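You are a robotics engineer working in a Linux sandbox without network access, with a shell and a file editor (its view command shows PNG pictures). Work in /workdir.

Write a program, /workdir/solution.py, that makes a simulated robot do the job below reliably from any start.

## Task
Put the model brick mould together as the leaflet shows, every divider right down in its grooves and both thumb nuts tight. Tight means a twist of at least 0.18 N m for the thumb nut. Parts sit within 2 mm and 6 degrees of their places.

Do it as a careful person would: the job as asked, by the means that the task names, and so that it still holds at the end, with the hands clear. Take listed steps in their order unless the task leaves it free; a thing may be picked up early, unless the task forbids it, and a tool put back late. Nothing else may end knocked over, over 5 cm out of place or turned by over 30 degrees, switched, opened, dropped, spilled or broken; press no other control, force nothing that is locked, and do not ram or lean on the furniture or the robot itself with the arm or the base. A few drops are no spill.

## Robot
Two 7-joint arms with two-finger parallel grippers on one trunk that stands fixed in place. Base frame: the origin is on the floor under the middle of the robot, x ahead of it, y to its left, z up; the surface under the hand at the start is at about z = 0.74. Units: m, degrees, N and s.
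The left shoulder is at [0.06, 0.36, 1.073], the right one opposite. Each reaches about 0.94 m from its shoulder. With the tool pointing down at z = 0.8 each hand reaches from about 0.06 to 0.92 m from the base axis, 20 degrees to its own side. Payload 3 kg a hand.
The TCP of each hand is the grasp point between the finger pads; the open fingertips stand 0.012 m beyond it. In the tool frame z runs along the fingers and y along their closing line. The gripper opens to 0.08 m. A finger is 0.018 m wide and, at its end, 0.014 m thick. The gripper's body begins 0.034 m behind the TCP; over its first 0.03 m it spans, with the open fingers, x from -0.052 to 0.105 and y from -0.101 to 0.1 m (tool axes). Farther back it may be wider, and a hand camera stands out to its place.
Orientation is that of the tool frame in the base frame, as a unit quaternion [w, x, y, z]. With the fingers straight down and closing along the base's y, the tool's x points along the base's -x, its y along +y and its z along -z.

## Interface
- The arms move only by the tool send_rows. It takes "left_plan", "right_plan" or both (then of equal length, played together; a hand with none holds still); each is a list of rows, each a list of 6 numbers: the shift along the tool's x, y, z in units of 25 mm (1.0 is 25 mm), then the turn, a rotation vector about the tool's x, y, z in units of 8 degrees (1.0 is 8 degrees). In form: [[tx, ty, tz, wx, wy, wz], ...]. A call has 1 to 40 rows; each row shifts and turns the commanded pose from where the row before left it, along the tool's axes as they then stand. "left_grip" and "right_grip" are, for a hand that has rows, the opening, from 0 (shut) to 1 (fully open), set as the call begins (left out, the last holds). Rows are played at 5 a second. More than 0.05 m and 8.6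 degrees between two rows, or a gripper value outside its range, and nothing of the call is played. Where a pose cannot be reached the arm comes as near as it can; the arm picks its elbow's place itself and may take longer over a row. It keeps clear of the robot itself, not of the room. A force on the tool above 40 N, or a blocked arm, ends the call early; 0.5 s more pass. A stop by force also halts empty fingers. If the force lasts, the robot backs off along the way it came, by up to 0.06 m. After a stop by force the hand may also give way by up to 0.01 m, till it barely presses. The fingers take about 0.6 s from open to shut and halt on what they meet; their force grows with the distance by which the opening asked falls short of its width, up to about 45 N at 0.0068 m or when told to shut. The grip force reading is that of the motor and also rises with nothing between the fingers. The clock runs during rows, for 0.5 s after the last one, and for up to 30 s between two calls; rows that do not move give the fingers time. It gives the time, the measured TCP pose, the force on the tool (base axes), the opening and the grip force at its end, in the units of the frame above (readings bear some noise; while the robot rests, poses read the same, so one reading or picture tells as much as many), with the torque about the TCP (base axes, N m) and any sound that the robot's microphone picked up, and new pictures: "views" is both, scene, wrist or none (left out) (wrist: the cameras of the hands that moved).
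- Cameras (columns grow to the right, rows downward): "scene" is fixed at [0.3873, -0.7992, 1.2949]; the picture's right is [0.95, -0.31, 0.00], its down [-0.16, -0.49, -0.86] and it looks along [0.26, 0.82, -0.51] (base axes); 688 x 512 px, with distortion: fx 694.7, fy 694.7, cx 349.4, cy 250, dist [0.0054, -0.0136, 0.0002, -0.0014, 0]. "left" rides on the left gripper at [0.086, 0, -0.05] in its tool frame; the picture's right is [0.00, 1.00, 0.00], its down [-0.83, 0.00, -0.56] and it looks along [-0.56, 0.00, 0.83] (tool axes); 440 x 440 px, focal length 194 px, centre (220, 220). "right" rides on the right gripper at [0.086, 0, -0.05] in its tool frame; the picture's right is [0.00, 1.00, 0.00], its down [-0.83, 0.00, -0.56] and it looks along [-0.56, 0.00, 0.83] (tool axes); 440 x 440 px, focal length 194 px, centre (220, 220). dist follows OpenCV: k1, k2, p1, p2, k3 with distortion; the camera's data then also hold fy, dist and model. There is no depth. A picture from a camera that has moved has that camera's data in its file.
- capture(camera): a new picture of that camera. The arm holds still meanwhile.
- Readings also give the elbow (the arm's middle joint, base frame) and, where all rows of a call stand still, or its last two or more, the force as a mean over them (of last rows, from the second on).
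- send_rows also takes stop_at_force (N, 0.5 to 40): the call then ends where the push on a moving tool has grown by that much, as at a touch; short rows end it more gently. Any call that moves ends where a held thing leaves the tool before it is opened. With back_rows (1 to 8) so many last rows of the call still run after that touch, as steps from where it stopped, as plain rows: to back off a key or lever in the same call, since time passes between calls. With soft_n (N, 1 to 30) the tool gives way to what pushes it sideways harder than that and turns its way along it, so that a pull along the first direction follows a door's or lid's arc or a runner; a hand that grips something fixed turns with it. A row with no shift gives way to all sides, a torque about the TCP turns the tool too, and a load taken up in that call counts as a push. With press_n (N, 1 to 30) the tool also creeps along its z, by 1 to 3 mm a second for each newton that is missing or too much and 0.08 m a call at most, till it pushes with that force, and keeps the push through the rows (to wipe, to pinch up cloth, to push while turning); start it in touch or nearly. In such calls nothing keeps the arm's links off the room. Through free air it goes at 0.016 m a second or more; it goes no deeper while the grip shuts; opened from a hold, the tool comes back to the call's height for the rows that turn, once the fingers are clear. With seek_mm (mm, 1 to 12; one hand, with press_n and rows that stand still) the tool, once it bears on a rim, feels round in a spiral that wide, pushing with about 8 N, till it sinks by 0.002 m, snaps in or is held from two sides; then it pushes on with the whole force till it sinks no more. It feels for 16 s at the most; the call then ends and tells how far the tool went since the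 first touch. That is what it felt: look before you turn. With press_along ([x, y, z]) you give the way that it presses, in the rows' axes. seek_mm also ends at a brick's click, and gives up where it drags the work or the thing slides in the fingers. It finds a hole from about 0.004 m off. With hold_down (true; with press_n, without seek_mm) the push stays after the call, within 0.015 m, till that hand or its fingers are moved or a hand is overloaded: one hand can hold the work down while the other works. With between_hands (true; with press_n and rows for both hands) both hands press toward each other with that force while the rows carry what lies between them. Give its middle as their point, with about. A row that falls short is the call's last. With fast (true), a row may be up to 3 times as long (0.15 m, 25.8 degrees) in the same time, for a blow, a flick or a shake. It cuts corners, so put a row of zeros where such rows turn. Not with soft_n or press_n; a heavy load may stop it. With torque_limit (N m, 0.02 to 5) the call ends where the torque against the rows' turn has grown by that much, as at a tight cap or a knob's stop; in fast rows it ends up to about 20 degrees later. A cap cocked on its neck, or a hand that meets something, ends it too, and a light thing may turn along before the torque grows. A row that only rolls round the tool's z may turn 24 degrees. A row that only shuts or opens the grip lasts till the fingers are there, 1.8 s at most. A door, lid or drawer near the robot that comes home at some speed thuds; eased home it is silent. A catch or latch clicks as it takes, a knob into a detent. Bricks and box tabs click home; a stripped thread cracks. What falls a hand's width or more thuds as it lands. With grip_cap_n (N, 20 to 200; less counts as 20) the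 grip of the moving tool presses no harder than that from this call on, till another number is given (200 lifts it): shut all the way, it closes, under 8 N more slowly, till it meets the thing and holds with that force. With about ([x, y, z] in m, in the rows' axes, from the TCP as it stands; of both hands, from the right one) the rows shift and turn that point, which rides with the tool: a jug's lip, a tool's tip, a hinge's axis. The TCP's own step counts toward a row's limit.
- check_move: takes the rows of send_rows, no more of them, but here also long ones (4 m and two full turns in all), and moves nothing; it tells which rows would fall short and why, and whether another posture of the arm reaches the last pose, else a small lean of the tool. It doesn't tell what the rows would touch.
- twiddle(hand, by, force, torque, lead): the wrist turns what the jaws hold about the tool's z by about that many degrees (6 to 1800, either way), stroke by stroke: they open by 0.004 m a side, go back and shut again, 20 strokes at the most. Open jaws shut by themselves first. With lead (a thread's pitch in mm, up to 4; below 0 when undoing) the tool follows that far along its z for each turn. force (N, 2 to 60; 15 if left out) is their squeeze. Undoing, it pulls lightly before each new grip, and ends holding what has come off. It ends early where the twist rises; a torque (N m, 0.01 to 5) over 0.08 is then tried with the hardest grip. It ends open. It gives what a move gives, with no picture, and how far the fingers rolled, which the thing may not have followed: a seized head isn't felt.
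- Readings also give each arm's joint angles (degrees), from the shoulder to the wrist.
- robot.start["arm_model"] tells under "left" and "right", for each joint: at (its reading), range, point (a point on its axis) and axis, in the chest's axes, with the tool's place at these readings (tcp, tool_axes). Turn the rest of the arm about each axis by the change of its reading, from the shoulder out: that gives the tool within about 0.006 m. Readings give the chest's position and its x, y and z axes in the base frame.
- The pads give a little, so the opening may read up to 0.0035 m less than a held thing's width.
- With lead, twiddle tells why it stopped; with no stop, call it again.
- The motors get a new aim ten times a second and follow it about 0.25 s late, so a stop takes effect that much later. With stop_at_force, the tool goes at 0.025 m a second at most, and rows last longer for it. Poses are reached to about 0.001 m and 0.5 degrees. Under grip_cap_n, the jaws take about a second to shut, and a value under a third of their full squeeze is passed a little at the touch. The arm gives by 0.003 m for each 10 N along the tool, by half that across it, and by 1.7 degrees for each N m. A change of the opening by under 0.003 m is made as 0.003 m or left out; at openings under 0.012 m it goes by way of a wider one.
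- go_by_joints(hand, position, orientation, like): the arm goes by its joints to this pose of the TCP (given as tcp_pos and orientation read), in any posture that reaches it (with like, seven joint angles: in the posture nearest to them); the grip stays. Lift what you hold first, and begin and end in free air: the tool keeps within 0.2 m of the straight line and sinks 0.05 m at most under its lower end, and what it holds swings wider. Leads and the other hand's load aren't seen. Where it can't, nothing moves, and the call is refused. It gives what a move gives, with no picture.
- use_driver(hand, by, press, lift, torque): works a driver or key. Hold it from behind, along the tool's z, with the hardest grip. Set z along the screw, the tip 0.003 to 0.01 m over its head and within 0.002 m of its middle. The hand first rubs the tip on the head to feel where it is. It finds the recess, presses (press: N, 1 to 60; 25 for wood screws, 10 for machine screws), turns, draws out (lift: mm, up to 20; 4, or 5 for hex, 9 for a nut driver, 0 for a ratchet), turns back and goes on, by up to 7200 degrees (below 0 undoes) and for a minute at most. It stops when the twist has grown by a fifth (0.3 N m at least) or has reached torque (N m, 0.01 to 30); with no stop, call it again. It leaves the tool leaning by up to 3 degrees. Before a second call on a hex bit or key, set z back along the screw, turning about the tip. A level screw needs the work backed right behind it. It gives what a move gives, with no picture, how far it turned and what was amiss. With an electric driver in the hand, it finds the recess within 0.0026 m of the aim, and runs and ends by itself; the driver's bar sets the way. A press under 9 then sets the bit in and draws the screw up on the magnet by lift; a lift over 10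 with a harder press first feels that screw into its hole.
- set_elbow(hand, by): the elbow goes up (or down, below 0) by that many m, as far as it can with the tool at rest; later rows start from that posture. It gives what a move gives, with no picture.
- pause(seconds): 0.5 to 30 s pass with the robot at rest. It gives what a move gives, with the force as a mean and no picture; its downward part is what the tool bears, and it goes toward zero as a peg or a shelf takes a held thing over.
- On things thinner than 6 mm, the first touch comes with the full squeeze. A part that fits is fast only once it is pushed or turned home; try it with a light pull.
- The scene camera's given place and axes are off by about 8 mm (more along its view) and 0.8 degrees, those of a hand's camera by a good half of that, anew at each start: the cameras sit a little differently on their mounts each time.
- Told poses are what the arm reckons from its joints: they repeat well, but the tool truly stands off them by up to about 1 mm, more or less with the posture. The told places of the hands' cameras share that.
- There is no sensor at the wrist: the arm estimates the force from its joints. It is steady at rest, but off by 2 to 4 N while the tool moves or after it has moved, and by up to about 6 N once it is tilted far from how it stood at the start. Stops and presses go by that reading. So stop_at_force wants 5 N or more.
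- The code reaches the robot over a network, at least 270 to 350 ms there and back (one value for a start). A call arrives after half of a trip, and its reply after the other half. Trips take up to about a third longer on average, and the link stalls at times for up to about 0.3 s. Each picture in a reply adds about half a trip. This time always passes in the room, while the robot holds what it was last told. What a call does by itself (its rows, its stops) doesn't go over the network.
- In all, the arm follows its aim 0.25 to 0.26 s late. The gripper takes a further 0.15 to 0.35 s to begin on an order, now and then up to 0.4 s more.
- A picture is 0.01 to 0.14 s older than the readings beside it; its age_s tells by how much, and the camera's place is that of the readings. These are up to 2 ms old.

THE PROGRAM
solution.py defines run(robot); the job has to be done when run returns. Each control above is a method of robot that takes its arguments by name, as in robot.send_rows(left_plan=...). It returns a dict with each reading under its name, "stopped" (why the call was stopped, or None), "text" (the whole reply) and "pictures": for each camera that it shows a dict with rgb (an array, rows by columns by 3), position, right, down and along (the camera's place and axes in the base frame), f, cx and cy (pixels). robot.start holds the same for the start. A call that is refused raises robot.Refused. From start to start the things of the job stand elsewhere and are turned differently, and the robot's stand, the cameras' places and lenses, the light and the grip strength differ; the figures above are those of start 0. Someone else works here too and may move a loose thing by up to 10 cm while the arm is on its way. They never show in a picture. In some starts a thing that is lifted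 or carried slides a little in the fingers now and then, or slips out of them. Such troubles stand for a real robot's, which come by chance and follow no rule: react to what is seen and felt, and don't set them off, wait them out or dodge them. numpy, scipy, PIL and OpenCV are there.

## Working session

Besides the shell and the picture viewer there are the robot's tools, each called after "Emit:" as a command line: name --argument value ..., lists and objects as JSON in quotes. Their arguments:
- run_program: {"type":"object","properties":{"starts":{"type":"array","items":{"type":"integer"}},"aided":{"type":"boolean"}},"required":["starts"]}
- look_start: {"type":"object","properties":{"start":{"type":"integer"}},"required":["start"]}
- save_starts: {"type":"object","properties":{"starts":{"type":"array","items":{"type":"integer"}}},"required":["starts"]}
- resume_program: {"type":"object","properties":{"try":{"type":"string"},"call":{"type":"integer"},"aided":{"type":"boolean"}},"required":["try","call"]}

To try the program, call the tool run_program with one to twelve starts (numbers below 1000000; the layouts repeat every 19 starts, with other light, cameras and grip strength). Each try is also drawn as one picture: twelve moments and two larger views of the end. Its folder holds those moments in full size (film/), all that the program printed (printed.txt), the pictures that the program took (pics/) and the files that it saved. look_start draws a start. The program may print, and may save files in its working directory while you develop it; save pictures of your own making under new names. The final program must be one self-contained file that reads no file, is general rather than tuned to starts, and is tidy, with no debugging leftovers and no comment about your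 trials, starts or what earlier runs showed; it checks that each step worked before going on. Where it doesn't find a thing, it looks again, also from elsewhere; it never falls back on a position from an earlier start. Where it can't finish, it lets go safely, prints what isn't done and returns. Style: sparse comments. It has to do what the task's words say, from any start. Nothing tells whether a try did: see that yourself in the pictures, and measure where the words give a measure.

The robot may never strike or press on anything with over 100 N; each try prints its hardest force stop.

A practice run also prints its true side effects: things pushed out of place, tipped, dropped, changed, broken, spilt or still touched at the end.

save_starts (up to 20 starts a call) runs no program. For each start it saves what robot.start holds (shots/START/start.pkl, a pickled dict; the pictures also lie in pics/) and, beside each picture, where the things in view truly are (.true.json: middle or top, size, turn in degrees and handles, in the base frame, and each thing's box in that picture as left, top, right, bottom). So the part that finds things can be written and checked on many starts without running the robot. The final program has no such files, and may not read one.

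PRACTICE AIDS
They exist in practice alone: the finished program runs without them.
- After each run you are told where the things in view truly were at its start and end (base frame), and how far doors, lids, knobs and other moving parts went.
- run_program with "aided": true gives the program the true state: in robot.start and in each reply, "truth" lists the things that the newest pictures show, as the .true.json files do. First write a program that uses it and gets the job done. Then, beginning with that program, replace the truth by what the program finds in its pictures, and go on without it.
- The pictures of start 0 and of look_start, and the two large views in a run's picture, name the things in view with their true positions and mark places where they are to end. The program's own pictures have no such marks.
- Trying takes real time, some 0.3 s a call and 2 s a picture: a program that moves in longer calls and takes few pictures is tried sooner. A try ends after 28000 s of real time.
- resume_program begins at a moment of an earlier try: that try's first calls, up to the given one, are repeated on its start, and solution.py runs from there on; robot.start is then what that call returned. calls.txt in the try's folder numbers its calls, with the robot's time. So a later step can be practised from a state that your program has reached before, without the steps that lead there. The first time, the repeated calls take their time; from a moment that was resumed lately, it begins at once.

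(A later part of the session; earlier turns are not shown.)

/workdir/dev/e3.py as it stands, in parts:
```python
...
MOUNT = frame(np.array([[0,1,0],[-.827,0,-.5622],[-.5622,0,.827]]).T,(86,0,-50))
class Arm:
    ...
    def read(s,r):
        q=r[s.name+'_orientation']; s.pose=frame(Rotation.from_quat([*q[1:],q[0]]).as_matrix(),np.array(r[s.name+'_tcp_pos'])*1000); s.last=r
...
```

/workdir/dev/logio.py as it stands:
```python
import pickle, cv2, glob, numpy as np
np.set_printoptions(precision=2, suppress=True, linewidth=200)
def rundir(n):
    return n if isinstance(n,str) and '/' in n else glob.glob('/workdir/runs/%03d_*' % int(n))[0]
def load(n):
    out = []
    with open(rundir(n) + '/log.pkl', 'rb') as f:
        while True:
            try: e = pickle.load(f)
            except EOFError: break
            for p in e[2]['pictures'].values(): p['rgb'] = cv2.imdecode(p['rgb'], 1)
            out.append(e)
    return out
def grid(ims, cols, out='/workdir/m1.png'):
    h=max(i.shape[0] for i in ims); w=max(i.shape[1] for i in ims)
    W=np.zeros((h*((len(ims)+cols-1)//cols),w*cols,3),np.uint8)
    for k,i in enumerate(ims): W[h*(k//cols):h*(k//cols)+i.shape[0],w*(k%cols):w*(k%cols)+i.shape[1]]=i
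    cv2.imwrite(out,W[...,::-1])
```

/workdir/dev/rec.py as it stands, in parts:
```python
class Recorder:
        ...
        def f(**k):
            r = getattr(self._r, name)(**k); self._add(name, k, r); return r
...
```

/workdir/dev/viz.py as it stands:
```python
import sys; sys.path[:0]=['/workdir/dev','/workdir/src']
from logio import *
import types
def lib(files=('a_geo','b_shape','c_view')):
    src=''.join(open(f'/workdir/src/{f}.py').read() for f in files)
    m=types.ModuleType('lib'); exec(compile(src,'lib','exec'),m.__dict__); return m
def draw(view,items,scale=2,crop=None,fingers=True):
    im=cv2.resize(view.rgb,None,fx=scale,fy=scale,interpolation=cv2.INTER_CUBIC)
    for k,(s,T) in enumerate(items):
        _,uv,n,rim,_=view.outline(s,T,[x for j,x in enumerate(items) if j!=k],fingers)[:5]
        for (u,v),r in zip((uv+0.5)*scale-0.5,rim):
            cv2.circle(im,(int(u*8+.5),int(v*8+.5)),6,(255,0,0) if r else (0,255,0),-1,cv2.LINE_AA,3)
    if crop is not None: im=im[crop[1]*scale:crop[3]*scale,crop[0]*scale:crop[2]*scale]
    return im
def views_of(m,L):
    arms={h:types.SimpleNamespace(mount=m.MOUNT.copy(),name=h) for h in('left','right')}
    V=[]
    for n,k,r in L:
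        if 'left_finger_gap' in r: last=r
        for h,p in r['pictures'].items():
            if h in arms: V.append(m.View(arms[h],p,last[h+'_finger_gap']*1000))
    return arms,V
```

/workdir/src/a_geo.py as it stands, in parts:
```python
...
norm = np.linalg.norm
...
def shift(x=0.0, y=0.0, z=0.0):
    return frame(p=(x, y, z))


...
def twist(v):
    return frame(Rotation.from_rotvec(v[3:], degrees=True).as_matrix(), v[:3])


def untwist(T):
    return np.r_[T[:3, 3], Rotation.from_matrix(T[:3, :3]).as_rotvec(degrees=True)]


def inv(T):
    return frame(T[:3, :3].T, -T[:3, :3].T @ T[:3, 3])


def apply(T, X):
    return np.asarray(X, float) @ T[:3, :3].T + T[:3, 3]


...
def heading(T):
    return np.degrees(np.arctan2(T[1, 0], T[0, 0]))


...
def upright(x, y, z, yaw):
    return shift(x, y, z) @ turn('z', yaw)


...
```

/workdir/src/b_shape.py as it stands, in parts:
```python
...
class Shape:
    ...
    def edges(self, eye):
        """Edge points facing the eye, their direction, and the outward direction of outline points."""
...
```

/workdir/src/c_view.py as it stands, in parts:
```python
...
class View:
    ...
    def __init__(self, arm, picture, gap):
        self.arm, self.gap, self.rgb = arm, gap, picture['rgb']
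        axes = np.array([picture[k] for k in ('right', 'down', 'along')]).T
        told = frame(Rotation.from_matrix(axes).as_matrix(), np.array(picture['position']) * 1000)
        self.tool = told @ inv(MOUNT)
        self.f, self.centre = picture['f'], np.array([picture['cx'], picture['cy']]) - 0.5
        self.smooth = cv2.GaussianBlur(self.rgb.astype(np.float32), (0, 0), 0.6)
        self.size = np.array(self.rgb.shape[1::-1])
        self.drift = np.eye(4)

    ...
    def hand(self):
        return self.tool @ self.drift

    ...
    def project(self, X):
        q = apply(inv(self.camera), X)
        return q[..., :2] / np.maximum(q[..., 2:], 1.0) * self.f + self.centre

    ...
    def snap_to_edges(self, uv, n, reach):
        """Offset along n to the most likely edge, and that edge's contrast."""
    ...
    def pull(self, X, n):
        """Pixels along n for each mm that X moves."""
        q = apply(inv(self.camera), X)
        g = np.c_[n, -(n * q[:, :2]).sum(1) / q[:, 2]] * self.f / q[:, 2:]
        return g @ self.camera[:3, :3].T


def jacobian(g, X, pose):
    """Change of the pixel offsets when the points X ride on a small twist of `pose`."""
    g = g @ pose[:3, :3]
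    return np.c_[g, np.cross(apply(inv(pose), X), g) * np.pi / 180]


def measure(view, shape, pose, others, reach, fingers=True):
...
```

```bash
cd /workdir; export OMP_NUM_THREADS=1 OPENBLAS_NUM_THREADS=1; cat > dev/cal4.py <<'E'
from cal1 import *
C=pickle.load(open('dev/cal.pkl','rb'))
def pads(gap,q):
    X,Y,TIP,BACK,X2=q; P=[];N=[];K=[]
    for s in (-1,1):
        for z in np.arange(-3,8.5,1.5): P.append((X,s*(gap/2+Y),z)); N.append((0,s,0)); K.append(0)
        for y in np.arange(2,6.6,1): P.append((X,s*(gap/2+y),TIP)); N.append((0,0,1)); K.append(1)
        for y in np.arange(2,5.6,1): P.append((X2,s*(gap/2+y),BACK)); N.append((0,0,-1)); K.append(2)
    return np.array(P),np.array(N,float),np.array(K)
q=np.array([8.8,8.1,10.2,-5,-8.8]); DS=[]
for s in (4,0,2,11,13,17):
    L=load(f'runs/005_start{s}'); arms,V=views_of(m,L); V=V[2:]
    for h in arms:
        arms[h].mount,P,dr=C[s,h]; vs=[v for v in V if v.arm.name==h]
        for v,d in zip(vs,dr): v.drift=d
        DS.append([s,h,arms[h],vs,P,upright(*P[:2,3],741+(h=='right'),heading(P))])
for reach in (5,4,3,3,2,2,2,2):
    Hq=np.diag(np.array([5,5,.001,5,.001])**-2.);bq=np.zeros(5);st=[]
    for s,h,arm,views,P,P0 in DS:
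        N=12+6*len(views)+5; H=np.zeros((N,N)); b=np.zeros(N); rs=[]
        for i,v in enumerate(views):
            X,g,o,w,sh=measure(v,PLATE,P,(),reach)
            J=np.zeros((len(X),N)); J[:,:6]=jacobian(g,X,P); J[:,6:12]=-jacobian(g,X,v.camera); J[:,12+6*i:18+6*i]=-jacobian(g,X,v.hand)
            H+=J.T@(J*w[:,None]); b+=J.T@(w*o)
            p,n,k=pads(v.gap,q); X=apply(v.hand,p); uv=v.project(X)
            t=v.project(apply(v.hand,p+0.1*np.cross(n,[1,0,0])))-uv; nn=np.c_[-t[:,1],t[:,0]]/norm(t,axis=1)[:,None]
            nn*=np.sign(((v.project(apply(v.hand,p+0.1*n))-uv)*nn).sum(1))[:,None]
            o,c=v.snap_to_edges(uv,nn,reach); w=np.clip((c-8)/12,0,1)/(1+(o/(0.4*reach))**2)**2; g=v.pull(X,nn)
            J=np.zeros((len(X),N)); J[:,6:12]=-jacobian(g,X,v.camera)
            for j in range(5): J[:,N-5+j]=((pads(v.gap,q+np.eye(5)[j])[0]-p)@v.hand[:3,:3].T*g).sum(1)
            H+=J.T@(J*w[:,None]); b+=J.T@(w*o); rs.append([np.average(o[k==j],weights=w[k==j]+1e-9) for j in range(3)])
        sig=np.r_[50,50,1.5,.02,.02,20, [5]*3,[.6]*3, np.tile((0.3,0.3,0.3,0.02,0.02,0.02),len(views))]
        x=np.concatenate([untwist(inv(P0)@P),untwist(inv(MOUNT)@arm.mount)]+[untwist(v.drift) for v in views])
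        A=np.linalg.inv(H[:-5,:-5]+np.diag(sig**-2)); bb=b[:-5]-x/sig**2; B=H[:-5,-5:]
        Hq+=H[-5:,-5:]-B.T@A@B; bq+=b[-5:]-B.T@A@bb; st.append((A,bb,B,np.array(rs)))
    dq=np.linalg.solve(Hq,bq); q+=dq
    for D,(A,bb,B,rs) in zip(DS,st):
        d=A@(bb-B@dq); D[4]=D[4]@twist(d[:6]); D[2].mount=D[2].mount@twist(d[6:12])
        for i,v in enumerate(D[3]): v.drift=v.drift@twist(d[12+6*i:18+6*i])
    print(q)
for D,(A,bb,B,rs) in zip(DS,st): print(D[0],D[1],D[4][:3,3],'%.2f'%heading(D[4]),untwist(inv(C[D[0],D[1]][0])@D[2].mount),rs.mean(0),rs.std(0),np.std([untwist(v.drift) for v in D[3]],0)[:3])
E
python3 dev/cal4.py
```

```text
[10.81  8.17 10.2  -3.43 -8.8 ]
[11.28  8.2  10.2  -3.06 -8.8 ]
[11.26  8.25 10.2  -3.07 -8.8 ]
[11.22  8.29 10.2  -3.1  -8.8 ]
[11.08  8.37 10.2  -3.21 -8.8 ]
[10.92  8.46 10.2  -3.33 -8.8 ]
[10.66  8.63 10.2  -3.52 -8.8 ]
[10.2   8.9  10.2  -3.86 -8.8 ]
4 left [680.18  64.41 740.5 ] -89.56 [ 0.11 -0.92  0.09 -0.12 -0.04  0.11] [-0.26 -0.18 -0.32] [0.65 0.13 0.21] [0.17 0.24 0.48]
4 right [680.43  64.46 741.15] -89.97 [ 0.07 -0.8   1.45  0.04 -0.01  0.03] [-0.01  0.13  0.29] [0.72 0.06 0.14] [0.3  0.18 0.12]
0 left [693.92  22.97 740.21] -115.49 [-0.36 -0.66  0.7  -0.06  0.08 -0.08] [-0.12 -0.07 -0.02] [0.73 0.08 0.1 ] [0.14 0.14 0.19]
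0 right [694.91  21.65 741.37] -115.75 [ 0.19 -0.34  0.8   0.04 -0.03 -0.04] [0.02 0.18 0.28] [0.63 0.07 0.13] [0.27 0.08 0.12]
2 left [661.74   5.1  740.22] -78.26 [-0.28 -0.87  0.64 -0.05  0.07 -0.01] [-0.14  0.1   0.16] [0.68 0.1  0.16] [0.22 0.21 0.14]
2 right [661.74   4.52 741.16] -78.32 [ 0.07 -1.13  0.62 -0.12 -0.01 -0.02] [-0.17 -0.23 -0.23] [0.69 0.07 0.21] [0.26 0.16 0.26]
11 left [725.74 102.52 739.65] -91.61 [ 0.06 -0.73  0.84 -0.09 -0.03  0.1 ] [-0.01 -0.17 -0.12] [0.6  0.05 0.08] [0.19 0.22 0.23]
11 right [727.34 102.91 741.54] -91.77 [ 0.16 -0.69  0.52 -0.05 -0.03  0.03] [-0.13 -0.19 -0.28] [0.66 0.06 0.27] [0.21 0.2  0.24]
13 left [725.35 127.03 739.75] -93.24 [ 0.49 -1.01  1.01 -0.03 -0.17  0.38] [-0.08 -0.14 -0.14] [0.6  0.08 0.21] [0.25 0.17 0.34]
13 right [724.07 125.79 740.42] -93.47 [-0.02 -0.76  1.26  0.02 -0.    0.1 ] [ 0.01 -0.    0.11] [0.65 0.1  0.22] [0.29 0.14 0.16]
17 left [691.24 -30.59 739.73] -121.21 [-0.04  0.11 -0.72 -0.07  0.03 -0.3 ] [-0.12 -0.07 -0.03] [0.52 0.08 0.14] [0.16 0.1  0.17]
17 right [692.08 -28.81 740.78] -121.71 [-0.01 -0.43  0.77  0.03  0.01 -0.02] [ 0.04 -0.01  0.07] [0.66 0.11 0.15] [0.24 0.17 0.2 ]
```

```bash
cd /workdir; export OMP_NUM_THREADS=1 OPENBLAS_NUM_THREADS=1; sed -i 's/; g=v.pull(X,nn)$/; g=v.pull(X,nn); w*=(1 if v.gap>3 else 1e-4)/' dev/cal4.py; cat >> dev/cal4.py <<'E'
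print(np.array([v.gap for v in DS[0][3]]), np.mean([s[3] for s in st],0).T)
E
python3 dev/cal4.py
```

```text
[ 8.63  9.55 10.2  -5.03 -8.8 ]
[ 9.17  9.41 10.2  -4.59 -8.8 ]
[ 9.23  9.39 10.2  -4.53 -8.8 ]
[ 9.26  9.39 10.2  -4.51 -8.8 ]
[ 9.25  9.39 10.2  -4.51 -8.8 ]
[ 9.27  9.39 10.2  -4.5  -8.8 ]
[ 9.28  9.39 10.2  -4.49 -8.8 ]
[ 9.29  9.39 10.2  -4.49 -8.8 ]
4 left [680.19  64.42 741.1 ] -89.54 [ 0.04 -0.44 -0.37 -0.1  -0.02  0.09] [-0.4  -0.18 -0.24] [0.77 0.12 0.19] [0.19 0.25 0.49]
4 right [680.41  64.51 741.69] -89.97 [ 0.07 -0.32  1.03  0.08 -0.01  0.03] [-0.25  0.13  0.28] [0.68 0.08 0.14] [0.26 0.18 0.13]
0 left [693.97  23.   740.75] -115.44 [-0.41 -0.18  0.28 -0.03  0.1  -0.11] [-0.19  0.   -0.  ] [0.37 0.08 0.08] [0.13 0.15 0.19]
0 right [694.86  21.67 741.93] -115.68 [-0.02  0.1   0.37  0.06  0.03 -0.09] [-0.16  0.17  0.28] [0.47 0.06 0.12] [0.23 0.09 0.13]
2 left [661.71   5.1  740.78] -78.27 [-0.28 -0.45  0.19 -0.04  0.06  0.01] [-0.25  0.08  0.15] [0.36 0.1  0.16] [0.18 0.21 0.15]
2 right [661.76   4.5  741.78] -78.39 [ 0.2  -0.66  0.11 -0.09 -0.04  0.04] [-0.63 -0.2  -0.12] [1.06 0.06 0.21] [0.22 0.17 0.26]
11 left [725.67 102.47 740.22] -91.68 [ 0.29 -0.18  0.44 -0.05 -0.09  0.14] [-0.25 -0.06 -0.04] [0.5  0.07 0.08] [0.19 0.21 0.23]
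11 right [727.36 102.88 742.17] -91.83 [ 0.37 -0.23 -0.02 -0.03 -0.08  0.08] [-0.39 -0.17 -0.14] [0.68 0.07 0.24] [0.17 0.19 0.23]
13 left [725.31 127.04 740.36] -93.29 [ 0.64 -0.56  0.56 -0.02 -0.21  0.41] [-0.09 -0.13 -0.07] [0.22 0.07 0.22] [0.23 0.18 0.35]
13 right [724.08 125.83 741.  ] -93.51 [ 0.11 -0.24  0.84  0.06 -0.03  0.12] [-0.26  0.02  0.19] [0.69 0.08 0.22] [0.25 0.14 0.15]
17 left [691.19 -30.59 740.3 ] -121.27 [ 0.14  0.43 -1.22 -0.09 -0.02 -0.26] [-0.56 -0.04 -0.05] [1.01 0.08 0.14] [0.11 0.09 0.18]
17 right [692.07 -28.82 741.35] -121.73 [-0.04  0.04  0.34  0.05  0.01 -0.  ] [-0.13  0.05  0.12] [0.41 0.1  0.15] [0.21 0.17 0.2 ]
[80.  40.   0.  80.  20.5 80.   0.  80.  49.9] [[ 0.01 -0.02 -1.38  0.02 -0.13  0.05 -1.27  0.08 -0.05]
 [ 0.04 -0.02 -0.02 -0.07 -0.07 -0.02 -0.03 -0.07  0.  ]
 [-0.1  -0.03  0.28 -0.14  0.1   0.04  0.06  0.05  0.  ]]
```

```bash
cd /workdir; export OMP_NUM_THREADS=1 OPENBLAS_NUM_THREADS=1; python3 - <<'E'
s=open('src/c_view.py').read()
s=s.replace("self.tool = told @ inv(MOUNT)","self.tool = shift(z=-arm.bias) @ told @ inv(MOUNT)")
s+='''

def pad_edges(view):
    """Edges of the black finger pads: place in the base frame, pixel, outward normal."""
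    g, rows = view.gap / 2, []
    for s in (-1, 1):
        rows += [(9.3, s * (g + 9.4), z, 0, s, 0) for z in np.arange(-2, 9.5, 1.5)]
        rows += [(9.3, s * (g + y), 11.0, 0, 0, 1) for y in range(2, 8)]
        rows += [(-8.8, s * (g + y), -3.7, 0, 0, -1) for y in range(2, 7)]
    points, out = np.hsplit(np.array(rows), 2)
    pixel = lambda X: view.project(apply(view.hand, X))
    uv = pixel(points)
    t = pixel(points + 0.1 * np.cross(out, [1, 0, 0])) - uv
    n = np.c_[-t[:, 1], t[:, 0]] / norm(t, axis=1, keepdims=True)
    return apply(view.hand, points), uv, n * np.sign(((pixel(points + 0.1 * out) - uv) * n).sum(1))[:, None]


def lookup(image, uv):
    flat = uv.reshape(-1, uv.shape[-2], 2).astype(np.float32)
    return cv2.remap(image, flat, None, cv2.INTER_LINEAR, borderMode=cv2.BORDER_REPLICATE).reshape(uv.shape[:-1])


def rough_mount(views):
    """Moves the camera on its mount until the finger pads fall where the pictures show them."""
    arm = views[0].arm
    for span, step, side in ((14, 1.0, 2.0), (1.5, 0.25, 1.2)):
        moves = np.array(list(itertools.product(np.arange(-span, span + 0.01, step), repeat=3)))
        score = 0
        for view in views:
            X, _, n = pad_edges(view)
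            uv = view.project(X[None] - (moves @ view.hand[:3, :3].T)[:, None])
            light = np.log(view.smooth.mean(2) + 20)
            score += np.clip(lookup(light, uv + side * n) - lookup(light, uv - side * n), -0.5, 1.2).mean(1)
        arm.mount = shift(*moves[score.argmax()]) @ arm.mount


def calibrate(views, plate):
    """Fits camera mount and plate pose together to the plate's and the pads' edges."""
    arm, start = views[0].arm, plate
    sigma = np.r_[50, 50, 2, 0.03, 0.03, 20, [6] * 3, [0.6] * 3, ([0.3] * 3 + [0.02] * 3) * len(views)]
    for reach in (8, 8, 6, 6, 4, 4, 3, 3, 2, 2, 2, 2):
        state = np.concatenate([untwist(inv(start) @ plate), untwist(inv(MOUNT) @ arm.mount)]
                               + [untwist(v.drift) for v in views])
        H, b = np.diag(sigma ** -2.0), -state / sigma ** 2
        for i, view in enumerate(views):
            X, g, offset, weight, _ = measure(view, PLATE, plate, (), reach)
            J = np.zeros((len(X), len(b)))
            J[:, :6], J[:, 6:12] = jacobian(g, X, plate), -jacobian(g, X, view.camera)
            J[:, 12 + 6 * i:18 + 6 * i] = -jacobian(g, X, view.hand)
            weight = weight * (2 / reach) ** 2
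            H, b = H + J.T @ (J * weight[:, None]), b + J.T @ (weight * offset)
            X, uv, n = pad_edges(view)
            offset, contrast = view.snap_to_edges(uv, n, 3)
            weight = np.clip((contrast - 8) / 12, 0, 1) / (1 + offset ** 2) ** 2
            J = -jacobian(view.pull(X, n), X, view.camera)
            H[6:12, 6:12] += J.T @ (J * weight[:, None])
            b[6:12] += J.T @ (weight * offset)
        d = np.linalg.solve(H, b)
        plate, arm.mount = plate @ twist(d[:6]), arm.mount @ twist(d[6:12])
        for i, view in enumerate(views):
            view.drift = view.drift @ twist(d[12 + 6 * i:18 + 6 * i])
    return plate
'''
open('src/c_view.py','w').write(s)
s=open('dev/viz.py').read().replace("name=h)","name=h,bias=0.0)")
open('dev/viz.py','w').write(s)
E
cat > dev/col.py <<'E'
from viz import *
sys.path.insert(0,'/workdir'); import tab,time
m=lib(); globals().update({k:v for k,v in m.__dict__.items() if not k.startswith('__')})
def truth_items(T):
    out=[]
    for t in T:
        S={'mould plate':PLATE,'slotted spine':SPINE,'mould divider':DIVIDER,'side rail':RAIL,'clamp bar':BAR,'thumb nut':NUT}.get(t['name'])
        if S: out.append((S,upright(t['centre'][0]*1000,t['centre'][1]*1000,t['foot_top_z'][0]*1000,t['yaw']+(90 if S is BAR else 0))))
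    return out
if __name__=='__main__':
  ims=[]
  for s in (4,0,2,11,13,17):
    L=load(f'runs/005_start{s}'); arms,V=views_of(m,L); V=V[2:]; items=truth_items(L[0][2]['truth'])
    for h in arms:
        vs=[v for v in V if v.arm.name==h and v.gap>3]; t=time.time()
        rough_mount(vs[:1]); a=untwist(inv(MOUNT)@arms[h].mount); P=calibrate(vs,items[0][1]); b=untwist(inv(MOUNT)@arms[h].mount)
        P4=calibrate([vs[i] for i in (0,1,3,5)],P)
        print(s,h,a[:3],b,P[:3,3],'4 views:',untwist(inv(P)@P4)[[0,1,2,5]],untwist(inv(MOUNT)@arms[h].mount)-b,'%.1f'%(time.time()-t))
        if s in (0,11,17):
            v=vs[0]; f=v.smooth+6; u=np.log(f[...,0]/f[...,1]); w=np.log(f[...,2]/f[...,1]); u-=np.median(u[:120]); w-=np.median(w[:120])
            ims+=[v.rgb,np.clip(np.dstack([128+u*200,128+(u+w)*400,128+w*100]),0,255).astype(np.uint8)]
  grid(ims,4)
E
python3 dev/col.py
```

```text
4 left [-3.75 -0.95 -2.16] [-3.93 -0.95 -1.27 -0.03  0.23  0.25] [680.18  64.62 740.12] 4 views: [0.23 0.17 0.65 0.06] [-0.1  -0.18  0.21 -0.14  0.06 -0.01] 1.5
4 right [ 1.   -0.01  8.46] [ 1.76  0.41  8.51  0.24 -0.28  0.27] [680.37  64.75 741.02] 4 views: [ 0.15 -0.11 -0.1  -0.02] [ 0.07  0.02  0.04  0.02 -0.05 -0.01] 1.2
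0 left [4.25 2.   1.06] [ 3.32  1.18  1.92 -0.63  0.36 -0.24] [693.96  22.86 739.95] 4 views: [-0.33 -0.01  0.13  0.07] [-0.15  0.01  0.01 -0.    0.06 -0.05] 1.1
0 right [-0.5  -3.01  3.09] [-1.08 -2.6   3.22  0.24  0.36 -0.03] [694.91  21.8  741.18] 4 views: [ 0.13  0.17 -0.14 -0.03] [ 0.03  0.05 -0.04  0.03 -0.01  0.03] 1.2
2 left [-3.5  -3.01  3.09] [-3.69 -3.18  4.25 -0.29 -0.22 -0.54] [661.75   5.09 740.07] 4 views: [-0.2   0.04 -0.04 -0.07] [ 0.08 -0.16  0.11 -0.1  -0.02  0.04] 1.2
2 right [-3.25  0.05 -5.41] [-2.52 -0.66 -4.67 -0.5  -0.19  0.37] [661.77   4.57 741.17] 4 views: [ 0.1   0.1   0.04 -0.05] [ 0.2  -0.02  0.1  -0.02 -0.07  0.07] 1.1
11 left [ 4.    4.18 -2.6 ] [ 3.53  3.48 -2.33 -0.46  0.2  -0.04] [725.73 102.52 739.51] 4 views: [-0.07  0.03  0.06 -0.08] [ 0.13 -0.09  0.07 -0.06 -0.04  0.05] 1.1
11 right [  4.    -1.91 -10.97] [ 3.97 -2.49 -9.96 -0.46 -0.06 -0.06] [727.41 102.97 741.47] 4 views: [ 0.18  0.21 -0.13 -0.07] [ 0.15 -0.03  0.11 -0.02 -0.04  0.08] 1.1
13 left [ 1.75 -1.65 -2.03] [ 0.31 -1.6  -1.92  0.    0.62 -0.39] [725.31 126.83 739.56] 4 views: [-0.11  0.12  0.12 -0.11] [ 0.19 -0.03  0.05 -0.02 -0.06  0.08] 1.2
13 right [5.   2.24 5.15] [ 5.56  2.07  5.41 -0.12 -0.39 -0.13] [724.1  125.86 740.37] 4 views: [ 0.13 -0.08 -0.27 -0.06] [ 0.04  0.02  0.07  0.   -0.01  0.04] 1.2
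17 left [ 1.   -7.58 -4.85] [ 0.65 -7.21 -4.34  0.06  0.18 -0.03] [691.12 -30.62 739.63] 4 views: [-0.18 -0.1  -0.04  0.09] [-0.23  0.04  0.07  0.    0.08 -0.06] 1.1
17 right [-6.25 -0.05 -2.15] [-6.97 -0.51 -1.6  -0.24  0.07 -0.59] [692.06 -28.7  740.84] 4 views: [ 0.01  0.13 -0.18  0.02] [-0.08  0.09 -0.    0.06  0.04 -0.01] 1.2
```

View /workdir/m1.png

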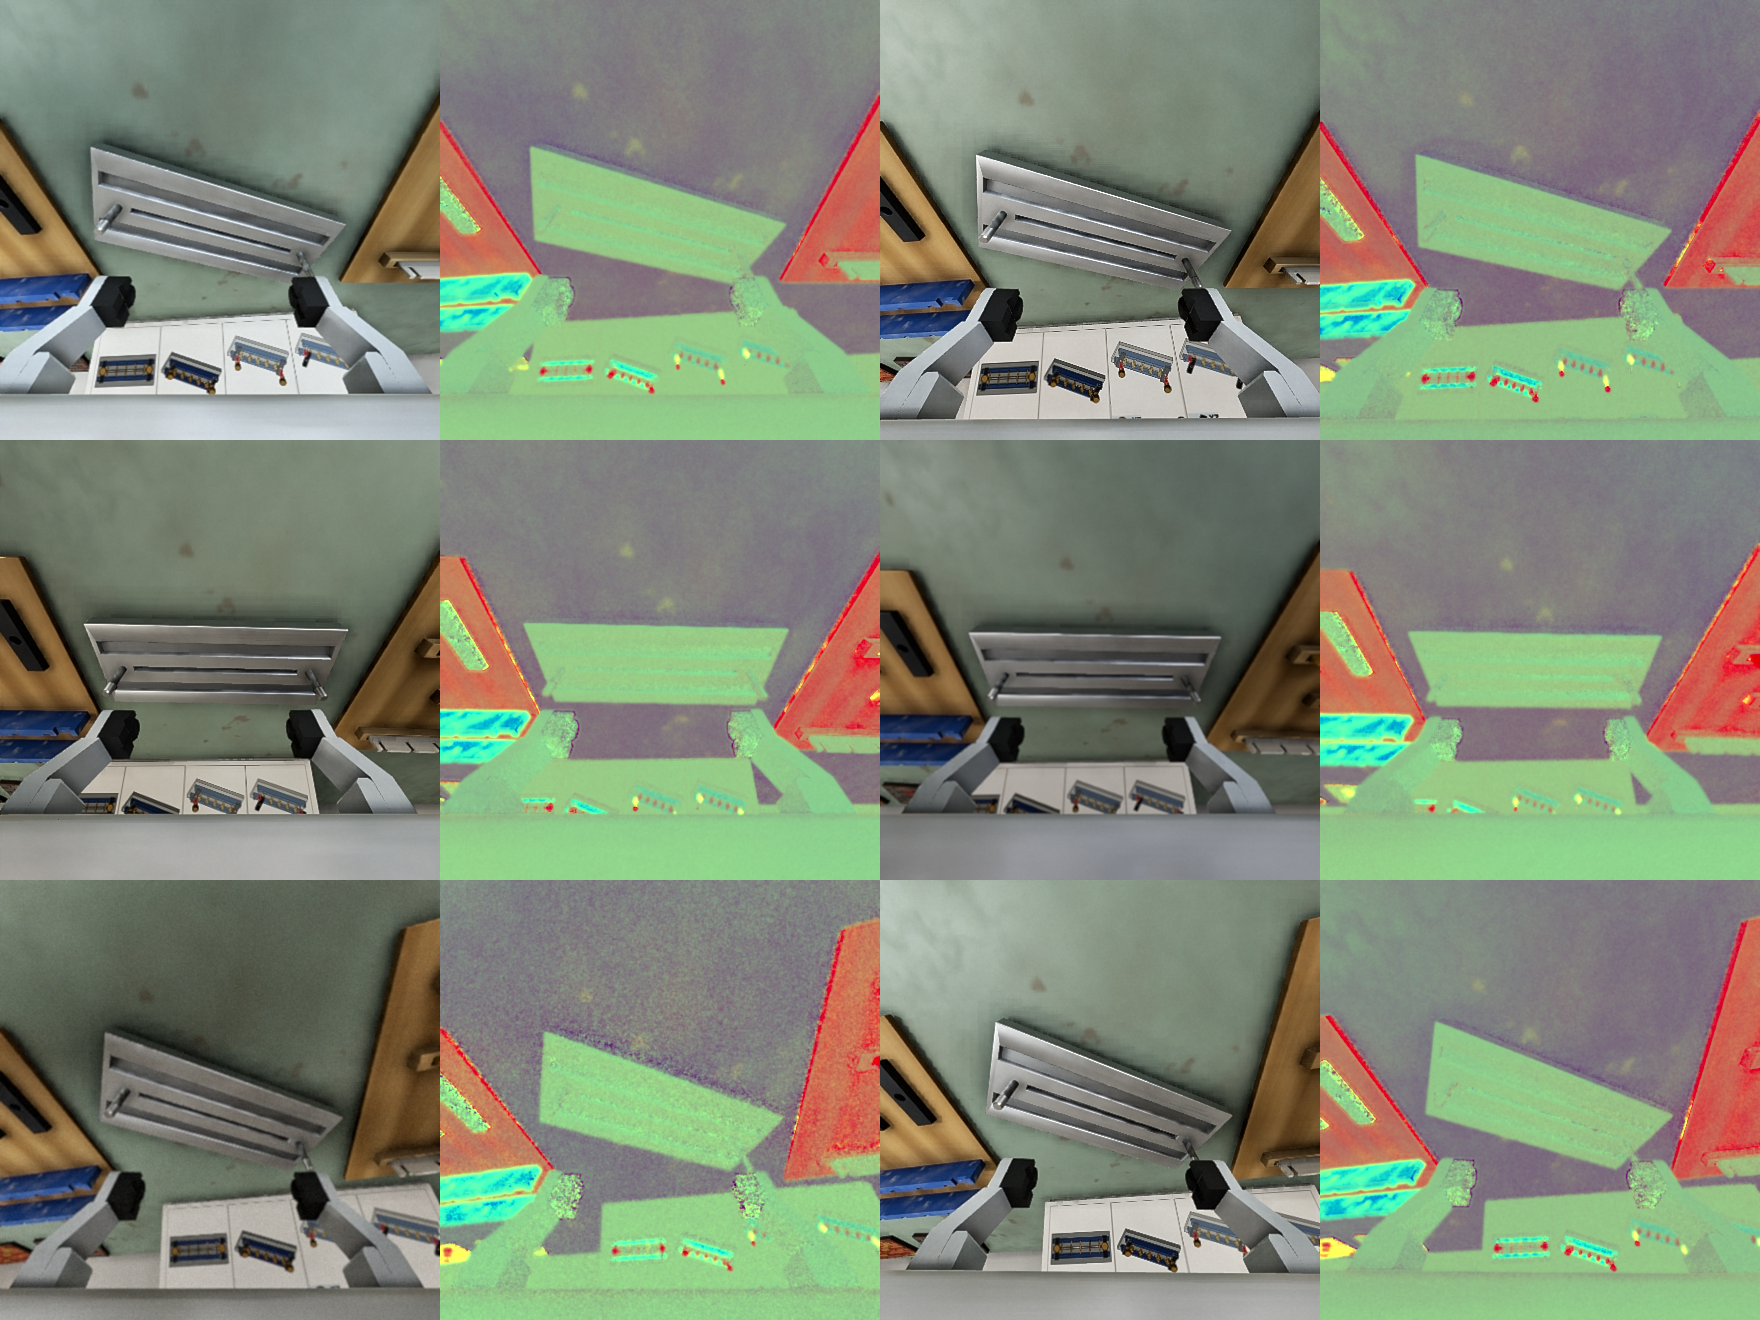

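```bash
cd /workdir; ls; ls src dev runs; cat src/a_geo.py src/b_shape.py
```

```text
dev
m1.png
m2.png
m3.png
pics
runs
shots
solution.py
src
start0
tab.py
dev:
base.py
cal.pkl
cal1.py
cal2.py
cal3.py
cal4.py
col.py
e1.py
e2.py
e3.py
logio.py
mont.py
rec.py
rect.py
viz.py

runs:
002_start1
003_start4
004_start4
005_start0
005_start11
005_start13
005_start17
005_start2
005_start4

src:
a_geo.py
b_shape.py
c_view.py
"""Assembles the model brick mould. Lengths in mm, angles in degrees, poses as 4x4 matrices."""
import itertools

import cv2
import numpy as np
from scipy.spatial.transform import Rotation

norm = np.linalg.norm


def frame(R=np.eye(3), p=(0, 0, 0)):
    T = np.eye(4)
    T[:3, :3], T[:3, 3] = R, p
    return T


def shift(x=0.0, y=0.0, z=0.0):
    return frame(p=(x, y, z))


def turn(axis, angle):
    return frame(Rotation.from_euler(axis, angle, degrees=True).as_matrix())


def twist(v):
    return frame(Rotation.from_rotvec(v[3:], degrees=True).as_matrix(), v[:3])


def untwist(T):
    return np.r_[T[:3, 3], Rotation.from_matrix(T[:3, :3]).as_rotvec(degrees=True)]


def inv(T):
    return frame(T[:3, :3].T, -T[:3, :3].T @ T[:3, 3])


def apply(T, X):
    return np.asarray(X, float) @ T[:3, :3].T + T[:3, 3]


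def wrap(angle):
    return (angle + 180) % 360 - 180


def heading(T):
    return np.degrees(np.arctan2(T[1, 0], T[0, 0]))


def slant(T):
    return np.degrees(np.arccos(np.clip(T[2, 2], -1, 1)))


def upright(x, y, z, yaw):
    return shift(x, y, z) @ turn('z', yaw)


DOWN = turn('y', 180)


# ---------------------------------------------------------------- shapes

def box(length, width, z0, z1, x=0.0, y=0.0):
    return np.array([[x - length / 2, y - width / 2, z0], [x + length / 2, y + width / 2, z1]])


def corners(b):
    return np.array(list(itertools.product(*b.T)))


class Shape:
    """Boxes less cuts, with upright posts (x, y, radius, z0, z1) and bores of the same form."""

    def __init__(self, solids=(), cuts=(), posts=(), bores=(), pitch=2.0):
        self.posts, self.pitch = list(posts), pitch
        self.boxes, samples = [], []
        if solids:
            samples += self._carve(list(solids), list(cuts))
        for sense, group in ((1, posts), (-1, bores)):
            for x, y, r, z0, z1 in group:
                for z, up in ((z0, -1), (z1, 1)):
                    for a in np.linspace(0, 2 * np.pi, max(12, int(6.3 * r / pitch)), endpoint=False):
                        out = np.array([np.cos(a), np.sin(a), 0])
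                        samples.append((out * r + [x, y, z], [-out[1], out[0], 0], out * sense, [0, 0, up], 1))
        self.points, self.along, self.face_a, self.face_b, self.convex = (
            np.array(c, float) for c in zip(*samples))
        cores = [box(r * k, r * m, z0, z1, x, y) for x, y, r, z0, z1 in posts
                 for k, m in ((1.9, 0.6), (1.41, 1.41), (0.6, 1.9))]
        self.boxes = np.array(self.boxes + cores)
        self.bounds = np.array([self.points.min(0), self.points.max(0)])
        self.middle = self.bounds.mean(0)

    def _carve(self, solids, cuts):
        grid = [np.unique(np.round([b[:, k] for b in solids + cuts], 3)) for k in range(3)]
        mids = np.stack(np.meshgrid(*[(g[1:] + g[:-1]) / 2 for g in grid], indexing='ij'), -1)
        inside = lambda b: ((mids > b[0]) & (mids < b[1])).all(-1)
        full = np.any([inside(b) for b in solids], 0)
        for b in cuts:
            full &= ~inside(b)
        left = full.copy()
        while left.any():
            lo = np.argwhere(left)[0]
            hi = lo + 1
            for k in range(3):
                while hi[k] < full.shape[k] and full[tuple(
                        slice(lo[m], hi[m] + (m == k)) for m in range(3))].all():
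                    hi[k] += 1
            left[tuple(slice(a, b) for a, b in zip(lo, hi))] = False
            self.boxes.append([[grid[k][i[k]] for k in range(3)] for i in (lo, hi)])
        samples, axes = [], np.eye(3)
        for k in range(3):
            a, b = (k + 1) % 3, (k + 2) % 3
            cells = np.pad(full, 1).transpose(k, a, b)
            for i, j in itertools.product(range(len(grid[a])), range(len(grid[b]))):
                quads = [tuple(q.ravel()) for q in cells[1:-1, i:i + 2, j:j + 2]]
                start = 0
                for quad, run in itertools.groupby(quads):
                    end = start + len(list(run))
                    lo, hi, start = grid[k][start], grid[k][end], end
                    if sum(quad) % 2 == 0:
                        continue
                    convex = sum(quad) == 1
                    odd = quad.index(convex)
                    side = np.array([1 - 2 * (odd // 2), 1 - 2 * (odd % 2)]) * (1 if convex else -1)
                    n = max(2, int((hi - lo) / self.pitch))
                    for t in lo + (np.arange(n) + 0.5) * (hi - lo) / n:
                        samples.append((axes[k] * t + axes[a] * grid[a][i] + axes[b] * grid[b][j],
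                                        axes[k], axes[a] * side[0], axes[b] * side[1], convex))
        return samples

    def edges(self, eye):
        """Edge points facing the eye, their direction, and the outward direction of outline points."""
        ray = eye - self.points
        ray /= norm(ray, axis=1, keepdims=True)
        a, b = (ray * self.face_a).sum(1), (ray * self.face_b).sum(1)
        keep = np.where(self.convex > 0, np.maximum(a, b), np.minimum(a, b)) > 0.03
        points, along = [self.points[keep]], [self.along[keep]]
        out, rim = [(self.face_a + self.face_b)[keep] / 1.414], [(np.minimum(a, b) < 0.03)[keep]]
        for x, y, r, z0, z1 in self.posts:
            d = eye[:2] - (x, y)
            if norm(d) > 1.5 * r:
                z = np.arange(z0 + 1, z1 - 0.9, self.pitch / 2)
                for sign in (-1, 1):
                    angle = np.arctan2(d[1], d[0]) + sign * np.arccos(r / norm(d))
                    n = np.tile([np.cos(angle), np.sin(angle), 0], (len(z), 1))
                    points.append(n * r + np.c_[0 * z + x, 0 * z + y, z])
                    along.append(np.tile([0.0, 0, 1], (len(z), 1)))
                    out.append(n)
                    rim.append(np.ones(len(z), bool))
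        return tuple(np.concatenate(c) for c in (points, along, out, rim))


def hidden(eye, points, boxes):
    """Which of the points lie behind or in one of the boxes, seen from the eye."""
    d = points - eye
    d[np.abs(d) < 1e-9] = 1e-9
    t0, t1 = ((boxes[None, :, k] - eye) / d[:, None] for k in (0, 1))
    near, far = np.minimum(t0, t1).max(2), np.maximum(t0, t1).min(2)
    return ((near < far) & (near < 1) & (far > 0)).any(1)


TABLE = 740.0
DECK = 16.0
SLOTS = (-76.0, -38.0, 0.0, 38.0, 76.0)
STUDS = (-98.0, 98.0)
RAILS = (-25.0, 25.0)
STUD_TOP = 55.0

PLATE = Shape([box(240, 100, 0, DECK)],
              [box(173, 7, 12, DECK)] + [box(230, 15, 12, DECK, y=y) for y in RAILS],
              [(x, 0, 3.9, DECK, STUD_TOP) for x in STUDS], pitch=3.0)
SPINE = Shape([box(169, 4, 0, 29)], [box(5, 4, 16, 29, x) for x in SLOTS])
RAIL = Shape([box(226, 12, 0, 29)],
             [box(5, 4, 0, 29, x, 4) for x in SLOTS] + [box(20, 12, 24, 29, x) for x in STUDS])
DIVIDER = Shape([box(45, 4, 0, 25), box(20, 4, 25, 39)], [box(5, 4, 0, 12.5)], pitch=1.2)
BAR = Shape([box(74, 18, 0, 9)], bores=[(0, 0, 4.8, 0, 9)], pitch=1.5)
NUT = Shape(posts=[(0, 0, 9, 0, 14), (0, 0, 13, 14, 27)], pitch=1.5)
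```

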